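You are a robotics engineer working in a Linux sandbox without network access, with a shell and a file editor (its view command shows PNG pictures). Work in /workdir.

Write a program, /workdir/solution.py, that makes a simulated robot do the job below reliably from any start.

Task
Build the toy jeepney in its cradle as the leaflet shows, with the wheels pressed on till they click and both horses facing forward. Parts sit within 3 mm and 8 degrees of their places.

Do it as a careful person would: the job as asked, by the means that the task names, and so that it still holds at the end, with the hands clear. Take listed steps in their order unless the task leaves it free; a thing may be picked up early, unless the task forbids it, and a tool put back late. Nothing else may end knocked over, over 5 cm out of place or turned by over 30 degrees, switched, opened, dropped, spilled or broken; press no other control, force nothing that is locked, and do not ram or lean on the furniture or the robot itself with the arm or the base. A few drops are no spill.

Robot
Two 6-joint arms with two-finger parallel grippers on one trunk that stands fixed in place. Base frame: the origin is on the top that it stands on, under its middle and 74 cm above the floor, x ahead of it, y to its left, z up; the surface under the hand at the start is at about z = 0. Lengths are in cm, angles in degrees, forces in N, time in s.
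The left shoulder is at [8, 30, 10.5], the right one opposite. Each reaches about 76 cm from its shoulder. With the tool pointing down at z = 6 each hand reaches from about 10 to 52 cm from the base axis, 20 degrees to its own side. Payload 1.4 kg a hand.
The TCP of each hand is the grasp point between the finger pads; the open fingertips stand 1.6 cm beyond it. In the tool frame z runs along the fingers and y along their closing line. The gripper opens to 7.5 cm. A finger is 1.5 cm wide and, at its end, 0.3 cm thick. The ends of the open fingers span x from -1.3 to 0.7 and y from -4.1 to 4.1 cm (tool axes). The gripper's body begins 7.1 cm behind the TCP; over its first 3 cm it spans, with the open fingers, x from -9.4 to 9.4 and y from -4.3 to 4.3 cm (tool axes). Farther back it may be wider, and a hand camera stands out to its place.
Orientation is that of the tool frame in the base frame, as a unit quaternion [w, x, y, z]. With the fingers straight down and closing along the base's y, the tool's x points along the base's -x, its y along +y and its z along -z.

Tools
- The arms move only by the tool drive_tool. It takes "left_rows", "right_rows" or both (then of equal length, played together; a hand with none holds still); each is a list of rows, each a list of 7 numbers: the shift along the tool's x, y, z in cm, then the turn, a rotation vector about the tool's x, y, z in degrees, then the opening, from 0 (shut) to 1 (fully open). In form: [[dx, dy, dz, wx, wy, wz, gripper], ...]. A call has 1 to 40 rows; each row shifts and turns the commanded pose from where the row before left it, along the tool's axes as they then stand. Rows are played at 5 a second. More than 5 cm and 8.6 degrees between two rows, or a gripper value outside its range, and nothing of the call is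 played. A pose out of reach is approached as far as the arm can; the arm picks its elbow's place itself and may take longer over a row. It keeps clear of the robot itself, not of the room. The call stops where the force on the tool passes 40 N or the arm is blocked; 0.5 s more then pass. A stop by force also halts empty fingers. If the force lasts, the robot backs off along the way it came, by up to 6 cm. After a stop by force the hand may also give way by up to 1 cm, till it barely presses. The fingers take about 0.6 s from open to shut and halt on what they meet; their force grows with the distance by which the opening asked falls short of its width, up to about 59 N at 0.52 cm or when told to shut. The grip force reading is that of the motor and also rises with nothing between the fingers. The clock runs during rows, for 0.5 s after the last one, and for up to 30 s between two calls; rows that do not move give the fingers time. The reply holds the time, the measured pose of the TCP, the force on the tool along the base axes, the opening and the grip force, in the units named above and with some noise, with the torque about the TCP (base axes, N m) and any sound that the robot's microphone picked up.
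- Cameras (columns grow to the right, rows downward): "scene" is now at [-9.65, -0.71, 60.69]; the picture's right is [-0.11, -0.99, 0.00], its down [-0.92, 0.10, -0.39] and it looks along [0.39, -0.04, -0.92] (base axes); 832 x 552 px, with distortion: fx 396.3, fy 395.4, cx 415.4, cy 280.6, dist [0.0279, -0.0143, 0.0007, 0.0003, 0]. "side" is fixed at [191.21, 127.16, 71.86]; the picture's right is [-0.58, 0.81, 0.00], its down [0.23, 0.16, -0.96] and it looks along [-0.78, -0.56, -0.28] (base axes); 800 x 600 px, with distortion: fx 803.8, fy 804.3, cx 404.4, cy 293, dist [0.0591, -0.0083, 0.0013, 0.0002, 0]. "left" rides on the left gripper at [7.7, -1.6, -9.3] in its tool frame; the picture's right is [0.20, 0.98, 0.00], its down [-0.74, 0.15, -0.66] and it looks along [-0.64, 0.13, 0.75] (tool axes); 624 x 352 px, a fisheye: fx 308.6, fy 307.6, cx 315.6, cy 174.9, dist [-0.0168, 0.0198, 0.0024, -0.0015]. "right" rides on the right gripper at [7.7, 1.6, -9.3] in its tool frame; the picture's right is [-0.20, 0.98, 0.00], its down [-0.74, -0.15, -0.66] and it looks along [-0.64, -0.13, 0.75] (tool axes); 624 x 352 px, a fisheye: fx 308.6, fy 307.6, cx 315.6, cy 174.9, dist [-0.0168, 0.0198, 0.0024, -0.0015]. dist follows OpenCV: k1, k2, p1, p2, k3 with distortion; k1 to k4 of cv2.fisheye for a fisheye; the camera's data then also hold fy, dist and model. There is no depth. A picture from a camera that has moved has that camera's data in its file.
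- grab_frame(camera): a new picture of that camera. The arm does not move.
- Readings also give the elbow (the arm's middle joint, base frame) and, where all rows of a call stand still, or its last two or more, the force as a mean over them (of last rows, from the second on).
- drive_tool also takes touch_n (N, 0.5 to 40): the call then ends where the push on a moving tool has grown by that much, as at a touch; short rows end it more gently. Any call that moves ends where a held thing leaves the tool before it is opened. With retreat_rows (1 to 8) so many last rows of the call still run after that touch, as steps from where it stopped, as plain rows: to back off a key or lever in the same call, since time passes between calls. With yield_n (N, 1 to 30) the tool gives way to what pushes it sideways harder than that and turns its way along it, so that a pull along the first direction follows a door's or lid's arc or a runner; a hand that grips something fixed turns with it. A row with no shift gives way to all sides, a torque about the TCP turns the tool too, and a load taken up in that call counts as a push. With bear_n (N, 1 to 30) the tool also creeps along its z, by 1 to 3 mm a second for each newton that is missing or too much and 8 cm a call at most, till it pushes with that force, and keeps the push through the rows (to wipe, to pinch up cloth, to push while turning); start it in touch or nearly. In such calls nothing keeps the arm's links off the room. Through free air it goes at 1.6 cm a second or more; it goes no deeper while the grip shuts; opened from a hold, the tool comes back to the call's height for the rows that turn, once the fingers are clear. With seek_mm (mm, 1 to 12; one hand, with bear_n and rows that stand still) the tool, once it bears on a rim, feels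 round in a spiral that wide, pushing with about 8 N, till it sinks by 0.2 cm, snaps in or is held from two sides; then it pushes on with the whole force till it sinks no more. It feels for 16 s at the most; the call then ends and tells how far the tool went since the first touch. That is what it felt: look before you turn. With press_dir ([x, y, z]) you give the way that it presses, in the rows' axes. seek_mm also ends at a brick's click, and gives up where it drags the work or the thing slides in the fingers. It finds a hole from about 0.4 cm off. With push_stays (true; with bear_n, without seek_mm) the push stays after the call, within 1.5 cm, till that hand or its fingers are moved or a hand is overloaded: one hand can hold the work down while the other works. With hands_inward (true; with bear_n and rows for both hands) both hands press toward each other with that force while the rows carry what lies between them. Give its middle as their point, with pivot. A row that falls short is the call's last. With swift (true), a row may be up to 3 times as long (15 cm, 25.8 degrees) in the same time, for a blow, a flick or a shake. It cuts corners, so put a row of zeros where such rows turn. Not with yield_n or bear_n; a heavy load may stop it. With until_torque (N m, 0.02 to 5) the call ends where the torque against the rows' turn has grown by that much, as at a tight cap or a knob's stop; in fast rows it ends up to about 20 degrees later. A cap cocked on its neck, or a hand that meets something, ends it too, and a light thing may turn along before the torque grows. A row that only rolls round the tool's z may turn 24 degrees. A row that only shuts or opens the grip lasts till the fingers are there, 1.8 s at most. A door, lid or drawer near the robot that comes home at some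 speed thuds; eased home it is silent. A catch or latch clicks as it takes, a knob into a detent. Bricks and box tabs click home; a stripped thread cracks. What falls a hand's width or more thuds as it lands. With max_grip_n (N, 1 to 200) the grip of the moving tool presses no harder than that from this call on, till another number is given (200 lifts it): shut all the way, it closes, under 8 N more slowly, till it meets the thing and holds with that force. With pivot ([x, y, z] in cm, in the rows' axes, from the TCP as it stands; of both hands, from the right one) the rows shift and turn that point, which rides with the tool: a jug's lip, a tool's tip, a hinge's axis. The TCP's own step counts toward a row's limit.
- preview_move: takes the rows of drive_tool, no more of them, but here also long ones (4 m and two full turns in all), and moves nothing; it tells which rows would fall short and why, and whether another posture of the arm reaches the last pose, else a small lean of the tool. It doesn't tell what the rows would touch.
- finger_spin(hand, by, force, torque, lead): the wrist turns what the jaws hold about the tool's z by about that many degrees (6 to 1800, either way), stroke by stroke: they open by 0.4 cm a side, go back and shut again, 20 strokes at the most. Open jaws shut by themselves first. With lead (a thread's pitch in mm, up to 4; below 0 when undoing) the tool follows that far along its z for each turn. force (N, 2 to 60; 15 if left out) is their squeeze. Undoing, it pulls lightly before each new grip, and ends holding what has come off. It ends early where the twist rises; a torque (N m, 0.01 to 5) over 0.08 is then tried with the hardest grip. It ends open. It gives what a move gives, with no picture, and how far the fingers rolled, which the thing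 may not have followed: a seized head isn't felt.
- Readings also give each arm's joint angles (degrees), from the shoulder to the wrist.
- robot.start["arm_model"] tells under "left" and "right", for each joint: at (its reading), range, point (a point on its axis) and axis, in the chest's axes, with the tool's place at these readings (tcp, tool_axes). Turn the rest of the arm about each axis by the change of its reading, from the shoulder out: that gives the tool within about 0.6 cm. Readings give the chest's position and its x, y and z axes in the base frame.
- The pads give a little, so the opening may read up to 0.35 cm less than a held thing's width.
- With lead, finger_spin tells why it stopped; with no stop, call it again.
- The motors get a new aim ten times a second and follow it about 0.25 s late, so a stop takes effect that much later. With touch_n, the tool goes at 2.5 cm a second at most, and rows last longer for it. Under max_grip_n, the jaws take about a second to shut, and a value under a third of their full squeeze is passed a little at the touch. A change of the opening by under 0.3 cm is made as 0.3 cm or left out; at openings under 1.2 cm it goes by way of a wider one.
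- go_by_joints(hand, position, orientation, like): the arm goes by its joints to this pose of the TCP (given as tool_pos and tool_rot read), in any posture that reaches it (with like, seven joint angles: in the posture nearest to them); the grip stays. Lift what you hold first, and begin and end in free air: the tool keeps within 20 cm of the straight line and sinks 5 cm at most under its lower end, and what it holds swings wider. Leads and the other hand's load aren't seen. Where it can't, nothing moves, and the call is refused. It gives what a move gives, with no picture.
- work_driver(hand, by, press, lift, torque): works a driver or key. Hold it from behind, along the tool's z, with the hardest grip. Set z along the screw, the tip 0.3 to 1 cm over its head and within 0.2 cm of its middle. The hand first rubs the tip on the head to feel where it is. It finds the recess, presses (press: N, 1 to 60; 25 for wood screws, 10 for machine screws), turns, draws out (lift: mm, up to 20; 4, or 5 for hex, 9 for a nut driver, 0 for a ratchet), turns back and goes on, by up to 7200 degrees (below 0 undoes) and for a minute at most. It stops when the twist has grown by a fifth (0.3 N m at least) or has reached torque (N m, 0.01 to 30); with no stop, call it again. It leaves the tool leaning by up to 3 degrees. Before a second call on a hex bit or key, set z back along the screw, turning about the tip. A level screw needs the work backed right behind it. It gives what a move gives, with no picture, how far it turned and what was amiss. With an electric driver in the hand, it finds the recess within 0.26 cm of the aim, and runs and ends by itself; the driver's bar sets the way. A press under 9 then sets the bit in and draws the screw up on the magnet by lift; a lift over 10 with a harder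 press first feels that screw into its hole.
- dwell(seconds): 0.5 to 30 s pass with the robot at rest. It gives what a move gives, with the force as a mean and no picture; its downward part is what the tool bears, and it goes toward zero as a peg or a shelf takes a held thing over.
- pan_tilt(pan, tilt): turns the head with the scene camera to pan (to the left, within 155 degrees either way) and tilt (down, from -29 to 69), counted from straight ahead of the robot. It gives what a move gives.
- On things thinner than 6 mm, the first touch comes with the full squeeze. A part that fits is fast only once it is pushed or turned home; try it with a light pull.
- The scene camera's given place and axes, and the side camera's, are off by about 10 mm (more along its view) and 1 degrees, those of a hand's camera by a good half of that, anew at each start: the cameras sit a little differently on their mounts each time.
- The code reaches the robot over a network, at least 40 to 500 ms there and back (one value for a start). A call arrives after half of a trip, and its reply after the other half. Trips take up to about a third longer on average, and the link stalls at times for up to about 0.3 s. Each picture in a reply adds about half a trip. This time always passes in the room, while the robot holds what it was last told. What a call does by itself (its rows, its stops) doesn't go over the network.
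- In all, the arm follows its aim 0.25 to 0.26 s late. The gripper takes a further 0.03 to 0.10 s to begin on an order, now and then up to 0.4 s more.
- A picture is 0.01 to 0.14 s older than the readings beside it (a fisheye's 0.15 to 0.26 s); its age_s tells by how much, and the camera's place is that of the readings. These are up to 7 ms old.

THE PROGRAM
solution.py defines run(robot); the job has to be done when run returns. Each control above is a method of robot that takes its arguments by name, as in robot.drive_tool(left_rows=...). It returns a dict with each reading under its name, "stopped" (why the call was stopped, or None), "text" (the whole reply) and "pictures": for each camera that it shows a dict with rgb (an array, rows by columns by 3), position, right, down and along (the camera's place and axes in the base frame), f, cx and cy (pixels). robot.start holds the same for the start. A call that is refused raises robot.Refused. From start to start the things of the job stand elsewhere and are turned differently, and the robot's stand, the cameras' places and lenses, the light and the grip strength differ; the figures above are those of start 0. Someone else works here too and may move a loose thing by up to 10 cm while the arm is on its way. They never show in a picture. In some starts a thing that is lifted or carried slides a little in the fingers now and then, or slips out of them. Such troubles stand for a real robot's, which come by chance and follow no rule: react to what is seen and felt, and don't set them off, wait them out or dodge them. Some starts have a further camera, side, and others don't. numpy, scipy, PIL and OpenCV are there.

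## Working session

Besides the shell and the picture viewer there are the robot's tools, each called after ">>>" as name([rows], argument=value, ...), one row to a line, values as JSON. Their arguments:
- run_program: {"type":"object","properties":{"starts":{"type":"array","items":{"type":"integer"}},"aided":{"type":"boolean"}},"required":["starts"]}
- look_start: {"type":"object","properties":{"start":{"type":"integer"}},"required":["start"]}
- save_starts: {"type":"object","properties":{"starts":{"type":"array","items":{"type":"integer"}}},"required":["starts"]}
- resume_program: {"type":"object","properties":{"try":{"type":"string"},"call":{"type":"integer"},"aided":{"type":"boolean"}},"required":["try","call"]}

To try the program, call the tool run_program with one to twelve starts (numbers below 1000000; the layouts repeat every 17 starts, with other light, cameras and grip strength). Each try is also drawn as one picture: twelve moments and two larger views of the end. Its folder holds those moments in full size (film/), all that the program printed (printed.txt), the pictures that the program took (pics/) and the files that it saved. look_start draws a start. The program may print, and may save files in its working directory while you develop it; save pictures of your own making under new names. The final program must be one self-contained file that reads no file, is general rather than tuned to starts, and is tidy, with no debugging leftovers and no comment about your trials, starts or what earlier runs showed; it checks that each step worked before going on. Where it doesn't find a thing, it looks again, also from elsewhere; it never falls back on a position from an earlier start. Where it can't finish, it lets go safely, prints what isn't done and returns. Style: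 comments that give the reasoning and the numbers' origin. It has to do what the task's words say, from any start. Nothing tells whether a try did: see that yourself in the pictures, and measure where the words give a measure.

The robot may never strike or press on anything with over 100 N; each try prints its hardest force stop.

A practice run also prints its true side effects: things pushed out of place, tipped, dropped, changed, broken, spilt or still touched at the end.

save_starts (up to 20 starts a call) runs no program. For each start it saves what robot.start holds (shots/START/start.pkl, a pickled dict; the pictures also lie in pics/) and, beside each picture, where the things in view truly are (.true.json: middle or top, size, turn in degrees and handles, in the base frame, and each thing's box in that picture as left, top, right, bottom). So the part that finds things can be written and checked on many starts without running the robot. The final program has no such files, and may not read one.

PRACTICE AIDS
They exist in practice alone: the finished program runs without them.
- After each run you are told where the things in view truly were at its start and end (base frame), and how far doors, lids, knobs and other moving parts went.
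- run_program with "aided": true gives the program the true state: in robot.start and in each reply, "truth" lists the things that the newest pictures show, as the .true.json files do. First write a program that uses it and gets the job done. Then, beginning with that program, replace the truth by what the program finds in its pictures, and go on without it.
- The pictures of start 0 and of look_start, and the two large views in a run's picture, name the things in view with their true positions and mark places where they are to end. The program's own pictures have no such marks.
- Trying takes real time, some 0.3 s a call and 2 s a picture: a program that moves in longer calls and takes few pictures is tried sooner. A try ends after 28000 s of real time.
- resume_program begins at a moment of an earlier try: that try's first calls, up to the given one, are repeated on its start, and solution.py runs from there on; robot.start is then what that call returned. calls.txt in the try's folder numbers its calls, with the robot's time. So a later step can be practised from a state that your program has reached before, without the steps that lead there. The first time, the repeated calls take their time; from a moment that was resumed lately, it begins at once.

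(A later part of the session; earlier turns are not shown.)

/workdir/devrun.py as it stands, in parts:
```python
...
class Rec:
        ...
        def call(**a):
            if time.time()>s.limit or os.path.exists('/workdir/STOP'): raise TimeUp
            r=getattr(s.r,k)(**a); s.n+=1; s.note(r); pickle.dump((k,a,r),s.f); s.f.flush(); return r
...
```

```bash
cd /workdir
cat > ev.sh <<'E'
grep -E "MOVE|SETBACK|CHECKP|   drag|NOWAY|stopped in|END|Error|WRONG|m    board |   early" $(ls -d runs/*$1)/log.txt | sed -E 's/ +/ /g; s/grip (-?[0-9.]+ ){3}\|/g/; s/CHECKPOINT/CK/; s/ call.*//; s/ [0-9.]+ [0-9.]+m / /; s/ g [-0-9. ]*skew/ sk/; s/ sk -?0 -?0 -?0//; s/MOVE //; s/SETBACK/!/; s/ cost//; s/ left / L /; s/ right / R /; s/ to / >/' | awk '/^CK/{printf "[%s]",$2; next}{printf "%s;", substr($0,1,90)}END{print ""}'
E
for s in 85 88 99 101 89 94; do echo "== $s"; bash ev.sh 015_start$s; done
```

```text
== 85
[0] 23 wheel L 0.5 >chassis;[1] 43 wheel L 1.7 >chassis; 51 ! the wheel sits in the fingers otherwise than planned; 51 wheel L 7.7 sk 126 -127 1 >left board; 62 wheel L 5.4 >chassis;[2] 82 wheel L 0.5 >chassis;[3] 104 wheel L 2.7 >chassis;[4] 132 bench L 2.8 >chassis;[5] 154 bench L 6.0 sk 16 0 -3 >chassis;[6] 178 windscreen R 0.6 >chassis; 181 ! the L board is not where it was; 186 windscreen L 0.7 >chassis; 192 board 0.08 ;[7] 205 bonnet L 1.1 >chassis;[8] 235 early sign 0.06 2.67; 235 sign R 5.1 >table; 255 early horse 0.09 0.09; 255 early horse 0.08 0.08; 255 panel L 1.0 >chassis; 287 ! the panel does not sit right; 325 ! the panel was not found; 367 ! the panel was not found; 407 ! the panel was not found;END real 4632.739615678787 cpu 327.793697534;
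== 88
[0] 21 wheel L 0.6 >chassis;[1] 47 windscreen L 10.9 >table; 58 board 5.30 0.81 -25.00 -10.00 1.13 -50.00 -10.00 2.59 0.00 0.00; 70 wheel L 3.4 >chassis; 75 ! the arm was stopped; 75 wheel L 9.7 >left board; 97 wheel L 5.4 >chassis;[2] 118 wheel L 0.7 >chassis;[3] 138 wheel L 1.2 >chassis;[4] 157 drag 7.31 79.28 28.77 3.00 -8.65 2.50 0.00 -0.09 -0.63 3.00 -0.91 -2.40 1.63; 168 drag 5.71 75.22 24.40 1.72 -6.40 6.33 0.00 -7.47 -1.15 1.72 -1.00 -2.50 1.39; 174 ! the bench is not where it was; 179 drag 4.16 71.70 25.40 3.00 -4.55 7.77 0.00 -5.03 1.22 3.06 -1.00 -2.48 1.41; 185 ! the bench is not where it was; 188 bench L 14.1 sk -15 -0 -13 >table; 197 ! out of reach; 197 bench L 8.2 sk -163 0 76 >table; 205 bench L 1.7 >chassis;[5] 227 drag 7.02 76.71 48.70 2.89 -7.90 -4.30 0.00 2.00 -0.72 2.89 1.94 -0.82 -0.83; 238 bench L 10.1 >table; 262 bench L 1.7 >chassis;[6] 287 windscreen L 0.4 >chassis;[7] 308 bonnet L 0.5 >chassis;[8] 328 early sign 0.07 0.07; 328 early horse 0.00 0.00; 328 early horse 2.97 inf; 328 horse L 11.5 >table; 428 panel L 0.5 >chassis;[9] 448 panel L 2.5 sk -8 0 3 >chassis; 475 ! the panel does not sit right; 475 panel L 1.0 >chassis;[10] 504 roof R 5.7 >table; 525 roof L 0.8 >chassis; 552 ! the roof does not sit right; 552 roof L 1.8 >chassis;[11] 566 sign L 1.2 >roof;[12] 591 horse L 0.9 >bonnet;[13] 650 ! the horse was not found; 689 ! the horse was not found; 727 ! the horse was not found;END real 6852.424803972244 cpu 552.039728284;
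== 99
[0] 39 wheel L 0.5 >chassis;[1] 63 wheel L 1.1 >chassis;[2] 84 wheel L 0.5 >chassis;[3] 104 wheel L 1.7 >chassis;[4] 144 drag 8.14 74.96 17.54 2.98 -8.87 1.55 0.00 0.12 -0.89 2.98 1.91 0.88 0.20; 155 bench L 8.4 sk 15 0 -5 >chassis; 203 ! the bench does not go into its place; 203 bench L 6.5 sk -1 158 -2 >table; 212 bench R 0.7 >chassis;[5] 233 bench L 1.1 >chassis;[6] 257 windscreen L 1.3 >chassis; 263 board 0.78 ;[7] 274 bonnet L 5.7 sk 0 -0 -20 >chassis; 282 ! the fingers did not close on the bonnet; 282 bonnet L 6.4 sk 0 -0 -10 >chassis; 291 ! the bonnet sits in the fingers otherwise than planned; 291 bonnet L 5.1 sk -2 -180 -1 >table; 301 bonnet R 0.1 >chassis;[8] 338 early sign 0.62 0.62; 338 early horse 0.09 0.09; 338 early horse 0.78 0.78; 338 panel R 0.3 >chassis;[9] 359 panel L 0.5 >chassis;[10] 394 roof R 2.0 >chassis; 418 ! the roof does not sit right; 418 roof L 0.5 >chassis;[11] 442 sign R 2.5 sk -2 0 -10 >roof;[12] 464 horse L 4.9 sk -15 0 5 >bonnet;[13] 487 horse L 2.7 sk 8 0 -3 >bonnet;[14] 512 WRONG roof; 512 roof L 0.5 >chassis; 556 WRONG panel; 583 sign R 5.8 >table; 604 roof L 5.5 >table; 624 panel L 0.5 >chassis; 646 WRONG roof; 656 roof L 0.5 >chassis; 688 WRONG roof; 688 roof L 0.5 >chassis; 717 WRONG windscreen; 719 roof L 5.5 >table; 738 windscreen R 0.1 >chassis;NOWAY R [58.81 24.18 74.18 69.95 -1.01 12.18] [58.59 23.69 72.28 71.8 -0.84 12.12] clear [; 756 WRONG roof; 769 roof L 0.5 >chassis; 805 WRONG roof; 805 roof L 0.5 >chassis; 846 WRONG panel; 867 roof L 5.5 >table;END real 7810.980945587158 cpu 522.645435494;
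== 101
[0] 35 wheel L 0.6 >chassis;[1] 56 wheel L 4.6 >chassis;[2] 95 wheel L 0.5 >chassis;[3] 117 wheel L 1.1 >chassis;[4] 136 bench L 6.2 sk -16 0 3 >chassis; 144 ! the bench sits in the fingers otherwise than planned; 144 bench L 6.3 sk -179 -0 16 >table; 154 bench L 2.6 >chassis; 164 ! the bench sits in the fingers otherwise than planned; 164 bench L 6.3 sk -179 -0 16 >table; 174 bench L 3.2 >chassis;[5] 198 drag 5.55 79.28 28.27 2.60 -6.40 6.32 0.00 -0.70 -2.17 2.60 -1.25 1.70 -0.84; 204 ! the bench is not where it was; 243 ! the bench was not found; 285 ! the bench was not found; 299 drag 4.02 76.92 28.75 2.86 -6.45 6.28 0.00 -3.30 -2.06 2.85 -1.35 1.84 -0.75; 305 ! the bench is not where it was; 316 drag 3.85 79.78 26.39 2.53 -6.45 6.28 0.00 -0.59 -4.58 2.53 -1.56 1.62 -0.94; 329 bench L 13.8 sk 15 0 13 >table; 335 ! the bench is not where it was; 344 drag 7.49 78.88 34.64 3.06 -8.86 1.60 0.00 4.15 -0.88 3.07 -1.66 1.46 -0.85; 364 bench L 9.8 >chassis;[6] 391 windscreen L 2.4 >chassis; 400 board 3.01 1.29 -25.00 10.00 1.30 0.00 10.00 1.49 25.00 10.00;[7] 419 bonnet L 8.2 >chassis;[8] 442 early sign 1.81 5.42; 442 sign L 7.8 sk 3 -0 4 >table; 462 early horse 0.00 0.00; 462 early horse 1.29 2.70; 462 horse L 10.3 >table;NOWAY L [-99.8 -47.34 142.68 47.52 -4.45 -98.88] [ -93.21 15.51 83.73 43.87 -1. -104.63] c; 562 panel L 0.5 >chassis;[9] 584 panel L 0.5 >chassis;[10] 619 roof R 5.5 >table; 636 roof L 0.5 >chassis;[11] 666 sign L 1.6 >roof; 668 ! the sign is not where it was; 714 ! the sign was not found; 762 ! the sign was not found; 810 ! the sign was not found;END real 7442.818004846573 cpu 680.205533615;
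== 89
[0] 23 wheel L 0.6 >chassis;[1] 45 wheel L 3.5 >chassis;[2] 65 wheel L 1.0 >chassis;[3] 87 sign L 5.9 sk 0 1 -5 >table; 106 wheel L 0.9 >chassis;[4] 128 bench L 1.7 >chassis;[5] 149 bench L 10.9 >table; 170 bench L 1.4 >chassis;[6] 194 windscreen L 2.7 >chassis; 201 board 1.60 ;[7] 212 bonnet L 5.1 sk 5 0 9 >chassis;[8] 233 early sign 0.00 0.00; 233 early horse 0.08 0.08; 233 early horse 1.60 1.60; 233 panel L 0.5 >chassis;[9] 253 panel L 2.5 sk -8 0 3 >chassis;[10] 283 roof L 0.5 >chassis;[11] 306 sign L 1.3 >roof;[12] 326 horse L 0.5 >bonnet;[13] 351 horse L 6.3 >bonnet;[14] 396 WRONG panel; 431 ! the panel was not found; 465 ! the panel was not found; 499 sign L 6.0 >table; 517 roof L 5.5 >table; 527 l rows 14 lag 0.00 0.00 0.00 | 0.0 0.0 0.0 F -1 -1 0 w 0.0 stopped in row 13 (left ha; 527 ! a part slipped out of the fingers; 532 panel L 0.6 >chassis; 552 WRONG roof; 560 roof L 1.8 >chassis; 564 ! the roof has been moved; 564 roof L 6.3 >table; 584 roof L 5.5 >chassis; 611 ! the roof does not sit right; 611 roof L 6.8 >chassis; 650 WRONG panel; 667 roof L 10.2 >table; 685 panel L 0.5 >chassis; 707 WRONG roof; 719 roof L 6.8 >chassis; 761 WRONG panel; 778 roof L 10.2 >table; 797 panel L 0.5 >chassis; 820 WRONG roof; 830 roof L 6.8 >chassis; 872 WRONG panel; 909 ! the panel was not found; 941 roof L 10.2 >table; 959 panel L 0.5 >chassis; 983 WRONG roof; 991 roof L 6.8 >chassis;END real 7430.728636980057 cpu 585.000024837;
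== 94
[0] 20 wheel L 0.6 >chassis;[1] 41 bench L 5.3 >table; 60 wheel L 3.0 >chassis;[2] 98 wheel L 1.0 >chassis;[3] 117 wheel L 0.9 >chassis;[4] 138 bench L 1.1 >chassis;[5] 160 bench L 5.7 sk -8 0 3 >chassis; 170 ! the bench sits in the fingers otherwise than planned; 170 bench L 7.1 sk 0 157 -1 >table; 180 bench L 1.3 >chassis;[6] 202 windscreen L 2.5 >chassis; 208 board 1.09 ;[7] 221 drag 7.29 75.01 41.24 4.94 -8.94 1.03 0.00 -0.51 1.21 4.95 -0.76 2.07 -0.82; 234 bonnet L 5.5 >chassis;[8] 264 early sign 0.00 0.00; 264 early horse 0.00 0.00; 264 early horse 1.10 1.10; 264 panel L 0.4 >chassis;[9] 285 panel L 1.6 >chassis;[10] 319 roof R 5.5 >table; 339 roof L 0.5 >chassis; 368 ! the roof does not sit right; 368 roof L 1.7 >chassis;[11] 392 sign L 1.4 >roof;[12] 413 horse L 0.2 >bonnet; 471 ! the horse does not go into its place; 474 horse L 4.1 sk 1 174 -0 >bonnet; 511 ! the horse does not go into its place; 514 horse L 6.2 sk 2 174 0 >R board;NOWAY L [90.14 2.59 71.49 80.84 -0.21 0.43] [-46.48 12.28 107.49 55.04 -0.67 -19.28] clear; 516 ! the arm was stopped; 516 horse L 6.2 sk 2 174 0 >R board;NOWAY L [-58.98 -12.81 108.8 80.17 3.86 -2.08] [-46.04 38.32 63.3 76.88 -7.86 71.02] clear;NOWAY L [-58.98 -12.81 108.8 80.17 3.86 -2.08] [-46.04 38.32 63.3 76.88 -7.86 71.02] clear; 516 ! no free way; 516 horse L 8.2 sk 2 174 0 >table; 529 ! the horse does not sit right; 563 ! the horse was not found; 599 ! the horse was not found; 633 ! the horse was not found;END real 6593.128993272781 cpu 503.487034443;
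```

```bash
cd /workdir && for s in 93 87 95 98 97 100; do echo "== $s"; bash ev.sh 015_start$s; done; cat seg.sh; cat ov.py
```

```text
== 93
[0] 21 wheel L 0.6 >chassis;[1] 46 wheel L 7.6 >left board; 65 wheel L 1.3 >chassis;[2] 84 wheel L 0.5 >chassis;[3] 105 wheel L 1.2 >chassis;[4] 124 bench L 9.9 >table; 144 bench L 1.6 >chassis;[5] 171 bench L 8.1 sk -2 -0 -4 >chassis; 181 ! the bench sits in the fingers otherwise than planned; 181 bench L 7.4 sk 1 150 -0 >table; 191 bench L 1.7 >chassis;[6] 213 windscreen L 4.8 sk -7 0 -4 >chassis; 220 board 5.30 3.51 -25.00 0.00 3.86 -25.00 10.00 4.19 0.00 10.00;[7] 234 bonnet L 4.7 sk -5 0 -9 >chassis;[8] 253 early sign 0.00 0.00; 253 early horse 0.00 0.00; 253 early horse 3.82 5.49; 253 horse L 12.8 sk 6 0 -5 >table; 259 early horse 0.00 0.00; 259 horse L 9.0 sk 0 140 0 >table; 269 panel L 0.5 >chassis;[9] 290 panel L 0.6 >chassis;[10] 319 roof L 2.7 >chassis;[11] 341 sign L 1.8 >roof;[12] 360 horse L 1.7 >bonnet;[13] 388 horse L 1.7 >bonnet;[14] 418 WRONG roof; 418 roof L 0.7 >chassis; 451 WRONG panel; 451 sign L 6.7 >table; 470 roof L 5.6 >table; 489 panel L 0.5 >chassis; 523 ! the panel does not sit right; 523 panel L 0.9 >chassis; 543 WRONG roof; 549 roof L 0.6 >chassis; 577 WRONG roof; 577 roof L 0.7 >chassis; 616 WRONG panel; 633 roof L 5.6 >table; 651 panel L 1.0 >chassis; 672 WRONG roof; 680 roof L 0.6 >chassis; 709 WRONG roof; 709 roof L 0.7 >chassis; 746 WRONG panel; 763 roof L 5.6 >table; 781 panel L 1.0 >chassis;END real 6578.315354824066 cpu 487.071580222;
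== 87
[0] 21 sign L 5.0 >table; 41 wheel L 0.5 >chassis;[1] 60 bench L 5.7 >table; 79 wheel L 7.3 >left board; 99 wheel L 1.2 >chassis;[2] 119 wheel L 0.5 >chassis;[3] 139 wheel L 1.2 >chassis;[4] 159 bench L 1.5 >chassis;[5] 181 drag 4.15 78.59 23.35 3.00 -5.72 -4.04 0.00 5.99 0.98 3.00 2.05 0.48 0.28; 187 ! the bench is not where it was; 192 drag 3.94 76.41 18.65 3.40 -7.51 -2.76 0.00 0.89 -0.00 3.41 2.29 0.22 0.38; 206 bench L 15.8 sk 13 1 0 >table; 212 ! the bench is not where it was; 215 bench L 16.1 sk 18 1 -6 >table; 221 ! the bench is not where it was; 228 bench L 17.0 sk 34 -0 29 >table; 250 bench L 1.8 >chassis;[6] 270 windscreen L 2.2 >chassis; 278 board 1.87 ;[7] 292 drag 8.01 77.84 37.34 4.85 -8.90 1.33 0.00 -2.80 -1.88 4.84 -0.86 -2.29 1.32; 303 bonnet L 9.5 sk -3 0 4 >table; 321 bonnet L 0.5 >chassis;[8] 340 early sign 0.00 0.00; 340 early horse 0.00 0.00; 340 early horse 1.85 1.85; 340 panel L 0.5 >chassis;[9] 358 panel L 0.5 >chassis;[10] 385 roof L 0.5 >chassis;[11] 413 sign L 1.8 >roof;[12] 436 horse L 0.4 >bonnet;[13] 456 horse L 5.6 sk 7 0 -4 >bonnet;[14] 499 WRONG panel; 534 ! the panel was not found; 568 ! the panel was not found; 602 ! the panel was not found;END real 5563.284710884094 cpu 492.013660855;
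== 95
[0] 40 wheel L 0.5 >chassis;[1] 59 wheel L 0.9 >chassis;[2] 81 wheel L 0.5 >chassis;[3] 99 sign L 5.0 >table; 118 wheel L 0.9 >chassis;[4] 139 bench L 4.7 sk 8 0 -3 >chassis; 148 ! the bench sits in the fingers otherwise than planned; 148 bench L 6.0 sk -1 160 -0 >table; 158 bench L 0.7 >chassis;[5] 180 bench L 5.5 sk 8 0 -3 >chassis; 182 ! the bench is not where it was; 187 bench L 1.7 >chassis; 198 ! the bench sits in the fingers otherwise than planned; 198 bench L 5.9 sk -0 160 -0 >table; 208 bench L 0.7 >chassis;[6] 233 windscreen L 0.6 >chassis; 240 board 0.21 ;[7] 251 bonnet L 0.8 >chassis; 304 ! the bonnet does not go into its place; 307 bonnet L 4.1 sk 1 170 -0 >chassis; 347 ! the bonnet does not go into its place; 352 bonnet L 5.2 sk 1 170 -0 >table;NOWAY L [133.98 4.13 68.5 82.78 1.08 0.47] [-93.12 33.82 77.72 65.47 -9.9 72.21] clear [ 0;NOWAY L [133.98 4.13 68.5 82.78 1.08 0.47] [-93.12 33.82 77.72 65.47 -9.9 72.21] clear [ 0; 352 ! no free way; 352 bonnet L 5.2 sk 1 170 -0 >table;NOWAY L [133.98 4.13 68.5 82.78 1.08 0.47] [-46.82 36.16 74.68 62.11 7.11 -48.86] clear [ ;NOWAY L [133.98 4.13 68.5 82.78 1.08 0.47] [-46.82 36.16 74.68 62.11 7.11 -48.86] clear [ ; 352 ! no free way; 352 bonnet L 5.2 sk 1 170 -0 >table;NOWAY L [133.98 4.13 68.5 82.78 1.08 0.47] [-87.47 30. 83.73 65.31 9.73 -89.86] clear [ 0.;NOWAY L [133.98 4.13 68.5 82.78 1.08 0.47] [-87.47 30. 83.73 65.31 9.73 -89.86] clear [ 0.; 352 ! no free way; 352 bonnet L 5.2 sk 1 170 -0 >table;NOWAY L [133.98 4.13 68.5 82.78 1.08 0.47] [-51.72 24.79 85. 67.49 9.54 -77.95] clear [ 0.;NOWAY L [133.98 4.13 68.5 82.78 1.08 0.47] [-51.72 24.79 85. 67.49 9.54 -77.95] clear [ 0.; 352 ! no free way; 352 bonnet L 5.8 sk 1 170 -0 >table;NOWAY L [133.98 4.13 68.5 82.78 1.08 0.47] [-44. 61.22 23.22 85.52 -0.86 1.44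] clear [ 0.1;NOWAY L [133.98 4.13 68.5 82.78 1.08 0.47] [-44. 61.22 23.22 85.52 -0.86 1.44] clear [ 0.1; 352 ! no free way; 352 bonnet L 7.2 sk 1 170 -0 >table;NOWAY L [133.98 4.13 68.5 82.78 1.08 0.47] [-93.12 33.82 77.72 65.47 -9.9 72.21] clear [ 0;NOWAY L [133.98 4.13 68.5 82.78 1.08 0.47] [-93.12 33.82 77.72 65.47 -9.9 72.21] clear [ 0; 352 ! no free way; 352 bonnet L 7.2 sk 1 170 -0 >table;NOWAY L [133.98 4.13 68.5 82.78 1.08 0.47] [-46.82 36.16 74.68 62.11 7.11 -48.86] clear [ ;NOWAY L [133.98 4.13 68.5 82.78 1.08 0.47] [-46.82 36.16 74.68 62.11 7.11 -48.86] clear [ ; 352 ! no free way; 352 bonnet L 7.2 sk 1 170 -0 >table;NOWAY L [133.98 4.13 68.5 82.78 1.08 0.47] [-87.47 30. 83.73 65.31 9.73 -89.86] clear [ 0.;NOWAY L [133.98 4.13 68.5 82.78 1.08 0.47] [-87.47 30. 83.73 65.31 9.73 -89.86] clear [ 0.; 352 ! no free way; 352 bonnet L 7.2 sk 1 170 -0 >table;NOWAY L [133.98 4.13 68.5 82.78 1.08 0.47] [-51.72 24.79 85. 67.49 9.54 -77.95] clear [ 0.;NOWAY L [133.98 4.13 68.5 82.78 1.08 0.47] [-51.72 24.79 85. 67.49 9.54 -77.95] clear [ 0.; 352 ! no free way; 352 bonnet L 7.8 sk 1 170 -0 >table;NOWAY L [133.98 4.13 68.5 82.78 1.08 0.47] [-44. 61.22 23.22 85.52 -0.86 1.44] clear [ 0.1;NOWAY L [133.98 4.13 68.5 82.78 1.08 0.47] [-44. 61.22 23.22 85.52 -0.86 1.44] clear [ 0.1; 352 ! no free way; 352 bonnet L 9.2 sk 1 170 -0 >table;NOWAY L [133.98 4.13 68.5 82.78 1.08 0.47] [-93.12 33.82 77.72 65.47 -9.9 72.21] clear [ 0;NOWAY L [133.98 4.13 68.5 82.78 1.08 0.47] [-93.12 33.82 77.72 65.47 -9.9 72.21] clear [ 0; 352 ! no free way; 352 bonnet L 9.2 sk 1 170 -0 >table;NOWAY L [133.98 4.13 68.5 82.78 1.08 0.47] [-46.82 36.16 74.68 62.11 7.11 -48.86] clear [ ;NOWAY L [133.98 4.13 68.5 82.78 1.08 0.47] [-46.82 36.16 74.68 62.11 7.11 -48.86] clear [ ; 352 ! no free way; 352 bonnet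 L 9.2 sk 1 170 -0 >table;NOWAY L [133.98 4.13 68.5 82.78 1.08 0.47] [-87.47 30. 83.73 65.31 9.73 -89.86] clear [ 0.;NOWAY L [133.98 4.13 68.5 82.78 1.08 0.47] [-87.47 30. 83.73 65.31 9.73 -89.86] clear [ 0.; 352 ! no free way; 352 bonnet L 9.2 sk 1 170 -0 >table;NOWAY L [133.98 4.13 68.5 82.78 1.08 0.47] [-51.72 24.79 85. 67.49 9.54 -77.95] clear [ 0.;NOWAY L [133.98 4.13 68.5 82.78 1.08 0.47] [-51.72 24.79 85. 67.49 9.54 -77.95] clear [ 0.; 352 ! no free way; 352 bonnet L 9.8 sk 1 170 -0 >table;NOWAY L [133.98 4.13 68.5 82.78 1.08 0.47] [-44. 61.22 23.22 85.52 -0.86 1.44] clear [ 0.1;NOWAY L [133.98 4.13 68.5 82.78 1.08 0.47] [-44. 61.22 23.22 85.52 -0.86 1.44] clear [ 0.1; 352 ! no free way; 352 bonnet L 11.2 sk 1 170 -0 >table;NOWAY L [133.98 4.13 68.5 82.78 1.08 0.47] [-93.12 33.82 77.72 65.47 -9.9 72.21] clear [ 0;NOWAY L [133.98 4.13 68.5 82.78 1.08 0.47] [-93.12 33.82 77.72 65.47 -9.9 72.21] clear [ 0; 352 ! no free way; 352 bonnet L 11.1 sk 1 170 -0 >table;NOWAY L [133.98 4.13 68.5 82.78 1.08 0.47] [-47.08 37.86 65. 73.67 9.32 -73.26] clear [ 0.;NOWAY L [133.98 4.13 68.5 82.78 1.08 0.47] [-47.08 37.86 65. 73.67 9.32 -73.26] clear [ 0.; 352 bonnet L 11.1 sk 1 170 -0 >table;NOWAY L [133.98 4.13 68.5 82.78 1.08 0.47] [-87.47 30. 83.73 65.31 9.73 -89.86] clear [ 0.;NOWAY L [133.98 4.13 68.5 82.78 1.08 0.47] [-87.47 30. 83.73 65.31 9.73 -89.86] clear [ 0.; 352 bonnet L 11.1 sk 1 170 -0 >table;NOWAY L [133.98 4.13 68.5 82.78 1.08 0.47] [-51.72 24.79 85. 67.49 9.54 -77.95] clear [ 0.;NOWAY L [133.98 4.13 68.5 82.78 1.08 0.47] [-51.72 24.79 85. 67.49 9.54 -77.95] clear [ 0.;END real 4607.068912267685 cpu 1079.842375717;
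== 98
[0] 18 wheel L 0.6 >chassis;[1] 40 wheel L 3.2 >chassis;[2] 60 wheel L 0.6 >chassis;[3] 83 wheel L 0.9 >chassis;[4] 102 bonnet L 7.0 >table; 123 drag 8.28 73.95 52.68 3.03 -8.55 -2.80 0.00 0.12 -0.72 3.05 -0.89 -2.49 1.52; 134 bench L 12.9 sk 15 0 5 >table; 154 bench L 1.1 >chassis;[5] 177 bench L 8.1 sk -15 0 5 >chassis; 189 ! the bench sits in the fingers otherwise than planned; 189 bench L 6.9 sk -177 -1 30 >table; 199 bench L 1.4 >chassis;[6] 221 windscreen L 0.5 >chassis; 227 board 0.65 ;[7] 241 bonnet L 0.8 >chassis;[8] 262 early sign 3.43 3.43; 262 early horse 0.00 0.00; 262 early horse 0.65 0.65; 262 panel L 0.5 >chassis;[9] 280 panel L 2.5 sk -8 0 3 >chassis;[10] 311 roof L 2.7 >chassis;[11] 334 sign L 22.1 >table; 353 sign L 12.5 >roof;[12] 371 horse L 0.2 >bonnet;[13] 389 horse L 2.8 >bonnet;[14] 431 WRONG panel; 466 ! the panel was not found; 502 ! the panel was not found; 512 sign L 5.8 >table; 529 roof L 5.5 >table; 545 panel L 0.5 >chassis; 565 WRONG roof; 573 roof L 0.3 >chassis; 599 ! the roof does not sit right; 599 roof L 1.8 >chassis; 633 WRONG panel; 668 ! the panel was not found; 702 ! the panel was not found; 736 ! the panel was not found;END real 6529.514185190201 cpu 511.787634862;
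== 97
[0] 18 wheel L 0.5 >chassis;[1] 41 wheel L 2.5 >chassis;[2] 84 wheel L 0.5 >chassis; 98 ! the arm was stopped; 98 wheel L 4.8 sk 127 -127 1 >chassis; 103 ! the arm was stopped; 103 wheel L 6.5 sk 127 -127 0 >left board; 114 wheel L 5.6 >chassis; 124 ! the arm was stopped; 124 wheel L 6.4 sk -111 111 -30 >left board; 135 wheel L 4.5 >chassis; 161 ! the arm was stopped; 161 wheel L 6.5 sk -101 102 -43 >left board; 162 ! the arm was stopped; 162 wheel L 6.5 sk -101 102 -43 >left board; 172 wheel L 9.7 >R board; 192 wheel L 4.3 >chassis; 201 ! the arm was stopped; 201 wheel L 6.6 sk -83 73 -53 >R board; 212 wheel R 4.5 >chassis;[3] 234 wheel L 0.9 >chassis;[4] 255 bench L 0.7 >chassis;[5] 274 bench L 2.5 >chassis;[6] 294 windscreen L 1.0 >chassis; 300 board 0.00 ;[7] 312 bonnet L 5.1 sk -0 -0 10 >chassis; 322 ! the bonnet sits in the fingers otherwise than planned; 322 bonnet L 5.9 sk 1 180 -0 >table; 331 bonnet L 2.7 >chassis; 346 ! the arm was stopped; 346 bonnet L 5.7 sk -0 170 -1 >chassis; 351 ! the arm was stopped; 351 bonnet L 5.8 sk -0 170 -1 >table; 360 bonnet L 5.7 >chassis; 368 ! the bonnet sits in the fingers otherwise than planned; 368 bonnet L 6.0 sk 1 170 0 >table; 378 bonnet R 6.0 >table; 400 bonnet R 5.9 >table; 420 bonnet R 5.9 >table; 438 bonnet R 5.9 >table; 458 bonnet R 5.9 >table; 479 bonnet R 5.9 >table; 498 bonnet R 5.9 >table; 519 bonnet R 5.9 >table; 539 bonnet R 5.9 >table; 560 bonnet R 5.9 >table; 581 bonnet R 5.9 >table;END real 5555.886054515839 cpu 584.374188009;
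== 100
[0] 18 wheel L 0.5 >chassis;[1] 40 wheel L 2.5 >chassis;[2] 59 wheel L 0.5 >chassis;[3] 79 wheel L 0.9 >chassis;[4] 100 bench L 1.1 >chassis;[5] 123 bench L 11.4 sk 13 -0 15 >table; 146 bench L 1.1 >chassis;[6] 167 windscreen L 1.6 >chassis; 173 board 1.09 ;[7] 184 bonnet L 12.0 sk 15 -0 13 >table; 203 bonnet L 0.8 >chassis;[8] 223 early sign 0.00 0.00; 223 early horse 0.00 0.00; 223 early horse 1.09 1.09; 223 panel L 0.1 >chassis;[9] 242 panel L 0.5 >chassis;[10] 275 roof R 5.5 >table; 296 roof L 0.5 >chassis;NOWAY L [135.03 1.59 75.34 77.91 -0.02 -0.31] [-82.98 28.39 79.58 70.35 -20.97 87.44] clea;[11] 326 sign L 1.5 >roof;[12] 346 horse L 0.7 >bonnet;[13] 364 horse L 4.4 >bonnet; 371 ! out of reach; 371 horse L 5.8 sk 0 150 0 >bonnet;[14] 402 WRONG panel; 423 sign L 6.2 >table; 441 roof L 5.5 >table; 460 panel L 0.5 >chassis; 481 WRONG roof; 491 roof L 0.5 >chassis; 535 WRONG panel; 558 roof L 5.5 >table; 577 panel L 0.5 >chassis; 597 WRONG roof; 603 roof L 0.5 >chassis; 645 WRONG panel; 674 roof L 5.5 >table; 693 panel L 0.5 >chassis; 715 WRONG roof; 721 roof L 0.5 >chassis; 746 ! the roof does not sit right; 746 roof L 1.8 >chassis; 782 WRONG panel; 801 roof L 6.8 >table; 819 panel L 0.5 >chassis; 840 WRONG roof; 848 roof L 1.8 >chassis;END real 7069.038847446442 cpu 479.057104007;
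# seg.sh RUN from to : condensed log
awk -v a=$2 -v b=$3 '$1+0>=a && $1+0<=b' $(ls -d runs/*$1)/log.txt | grep -v -E "   fit|corners" | sed -E 's/ +/ /g; s/ [0-9.]+ [0-9.]+m / /; s/in hand.*//; s/stops so far.*//; s/ w [0-9.]+//; s/look (.*)\|\|/look/' | cut -c1-${4:-130}
# overlays of looks: ov.py run n1 n2 ... [x=scale] [c=x,y,w,h] [raw] [cols=3]
from load import *
a=sys.argv[2:]; o=dict(x.split('=') for x in a if '=' in x); run=glob.glob(f'/workdir/runs/*{sys.argv[1]}')[-1]; ims=[]; ns=[x for x in a if x.isdigit()]
sc=float(o.get('x',1)); crop=eval(o['c']) if 'c' in o else None
for n in ns:
    im,lens,scene=pickle.load(open(f'{run}/o{int(n):04d}.pkl','rb')); lens.image=im
    ims.append(draw(None,Shot(None,None,None,lens),sc,crop,float(o.get('g',.75)),[] if 'raw' in a else [(Shape(s),T) for s,T in scene]))
mont(ims,int(o.get('cols',3)),ns)
```

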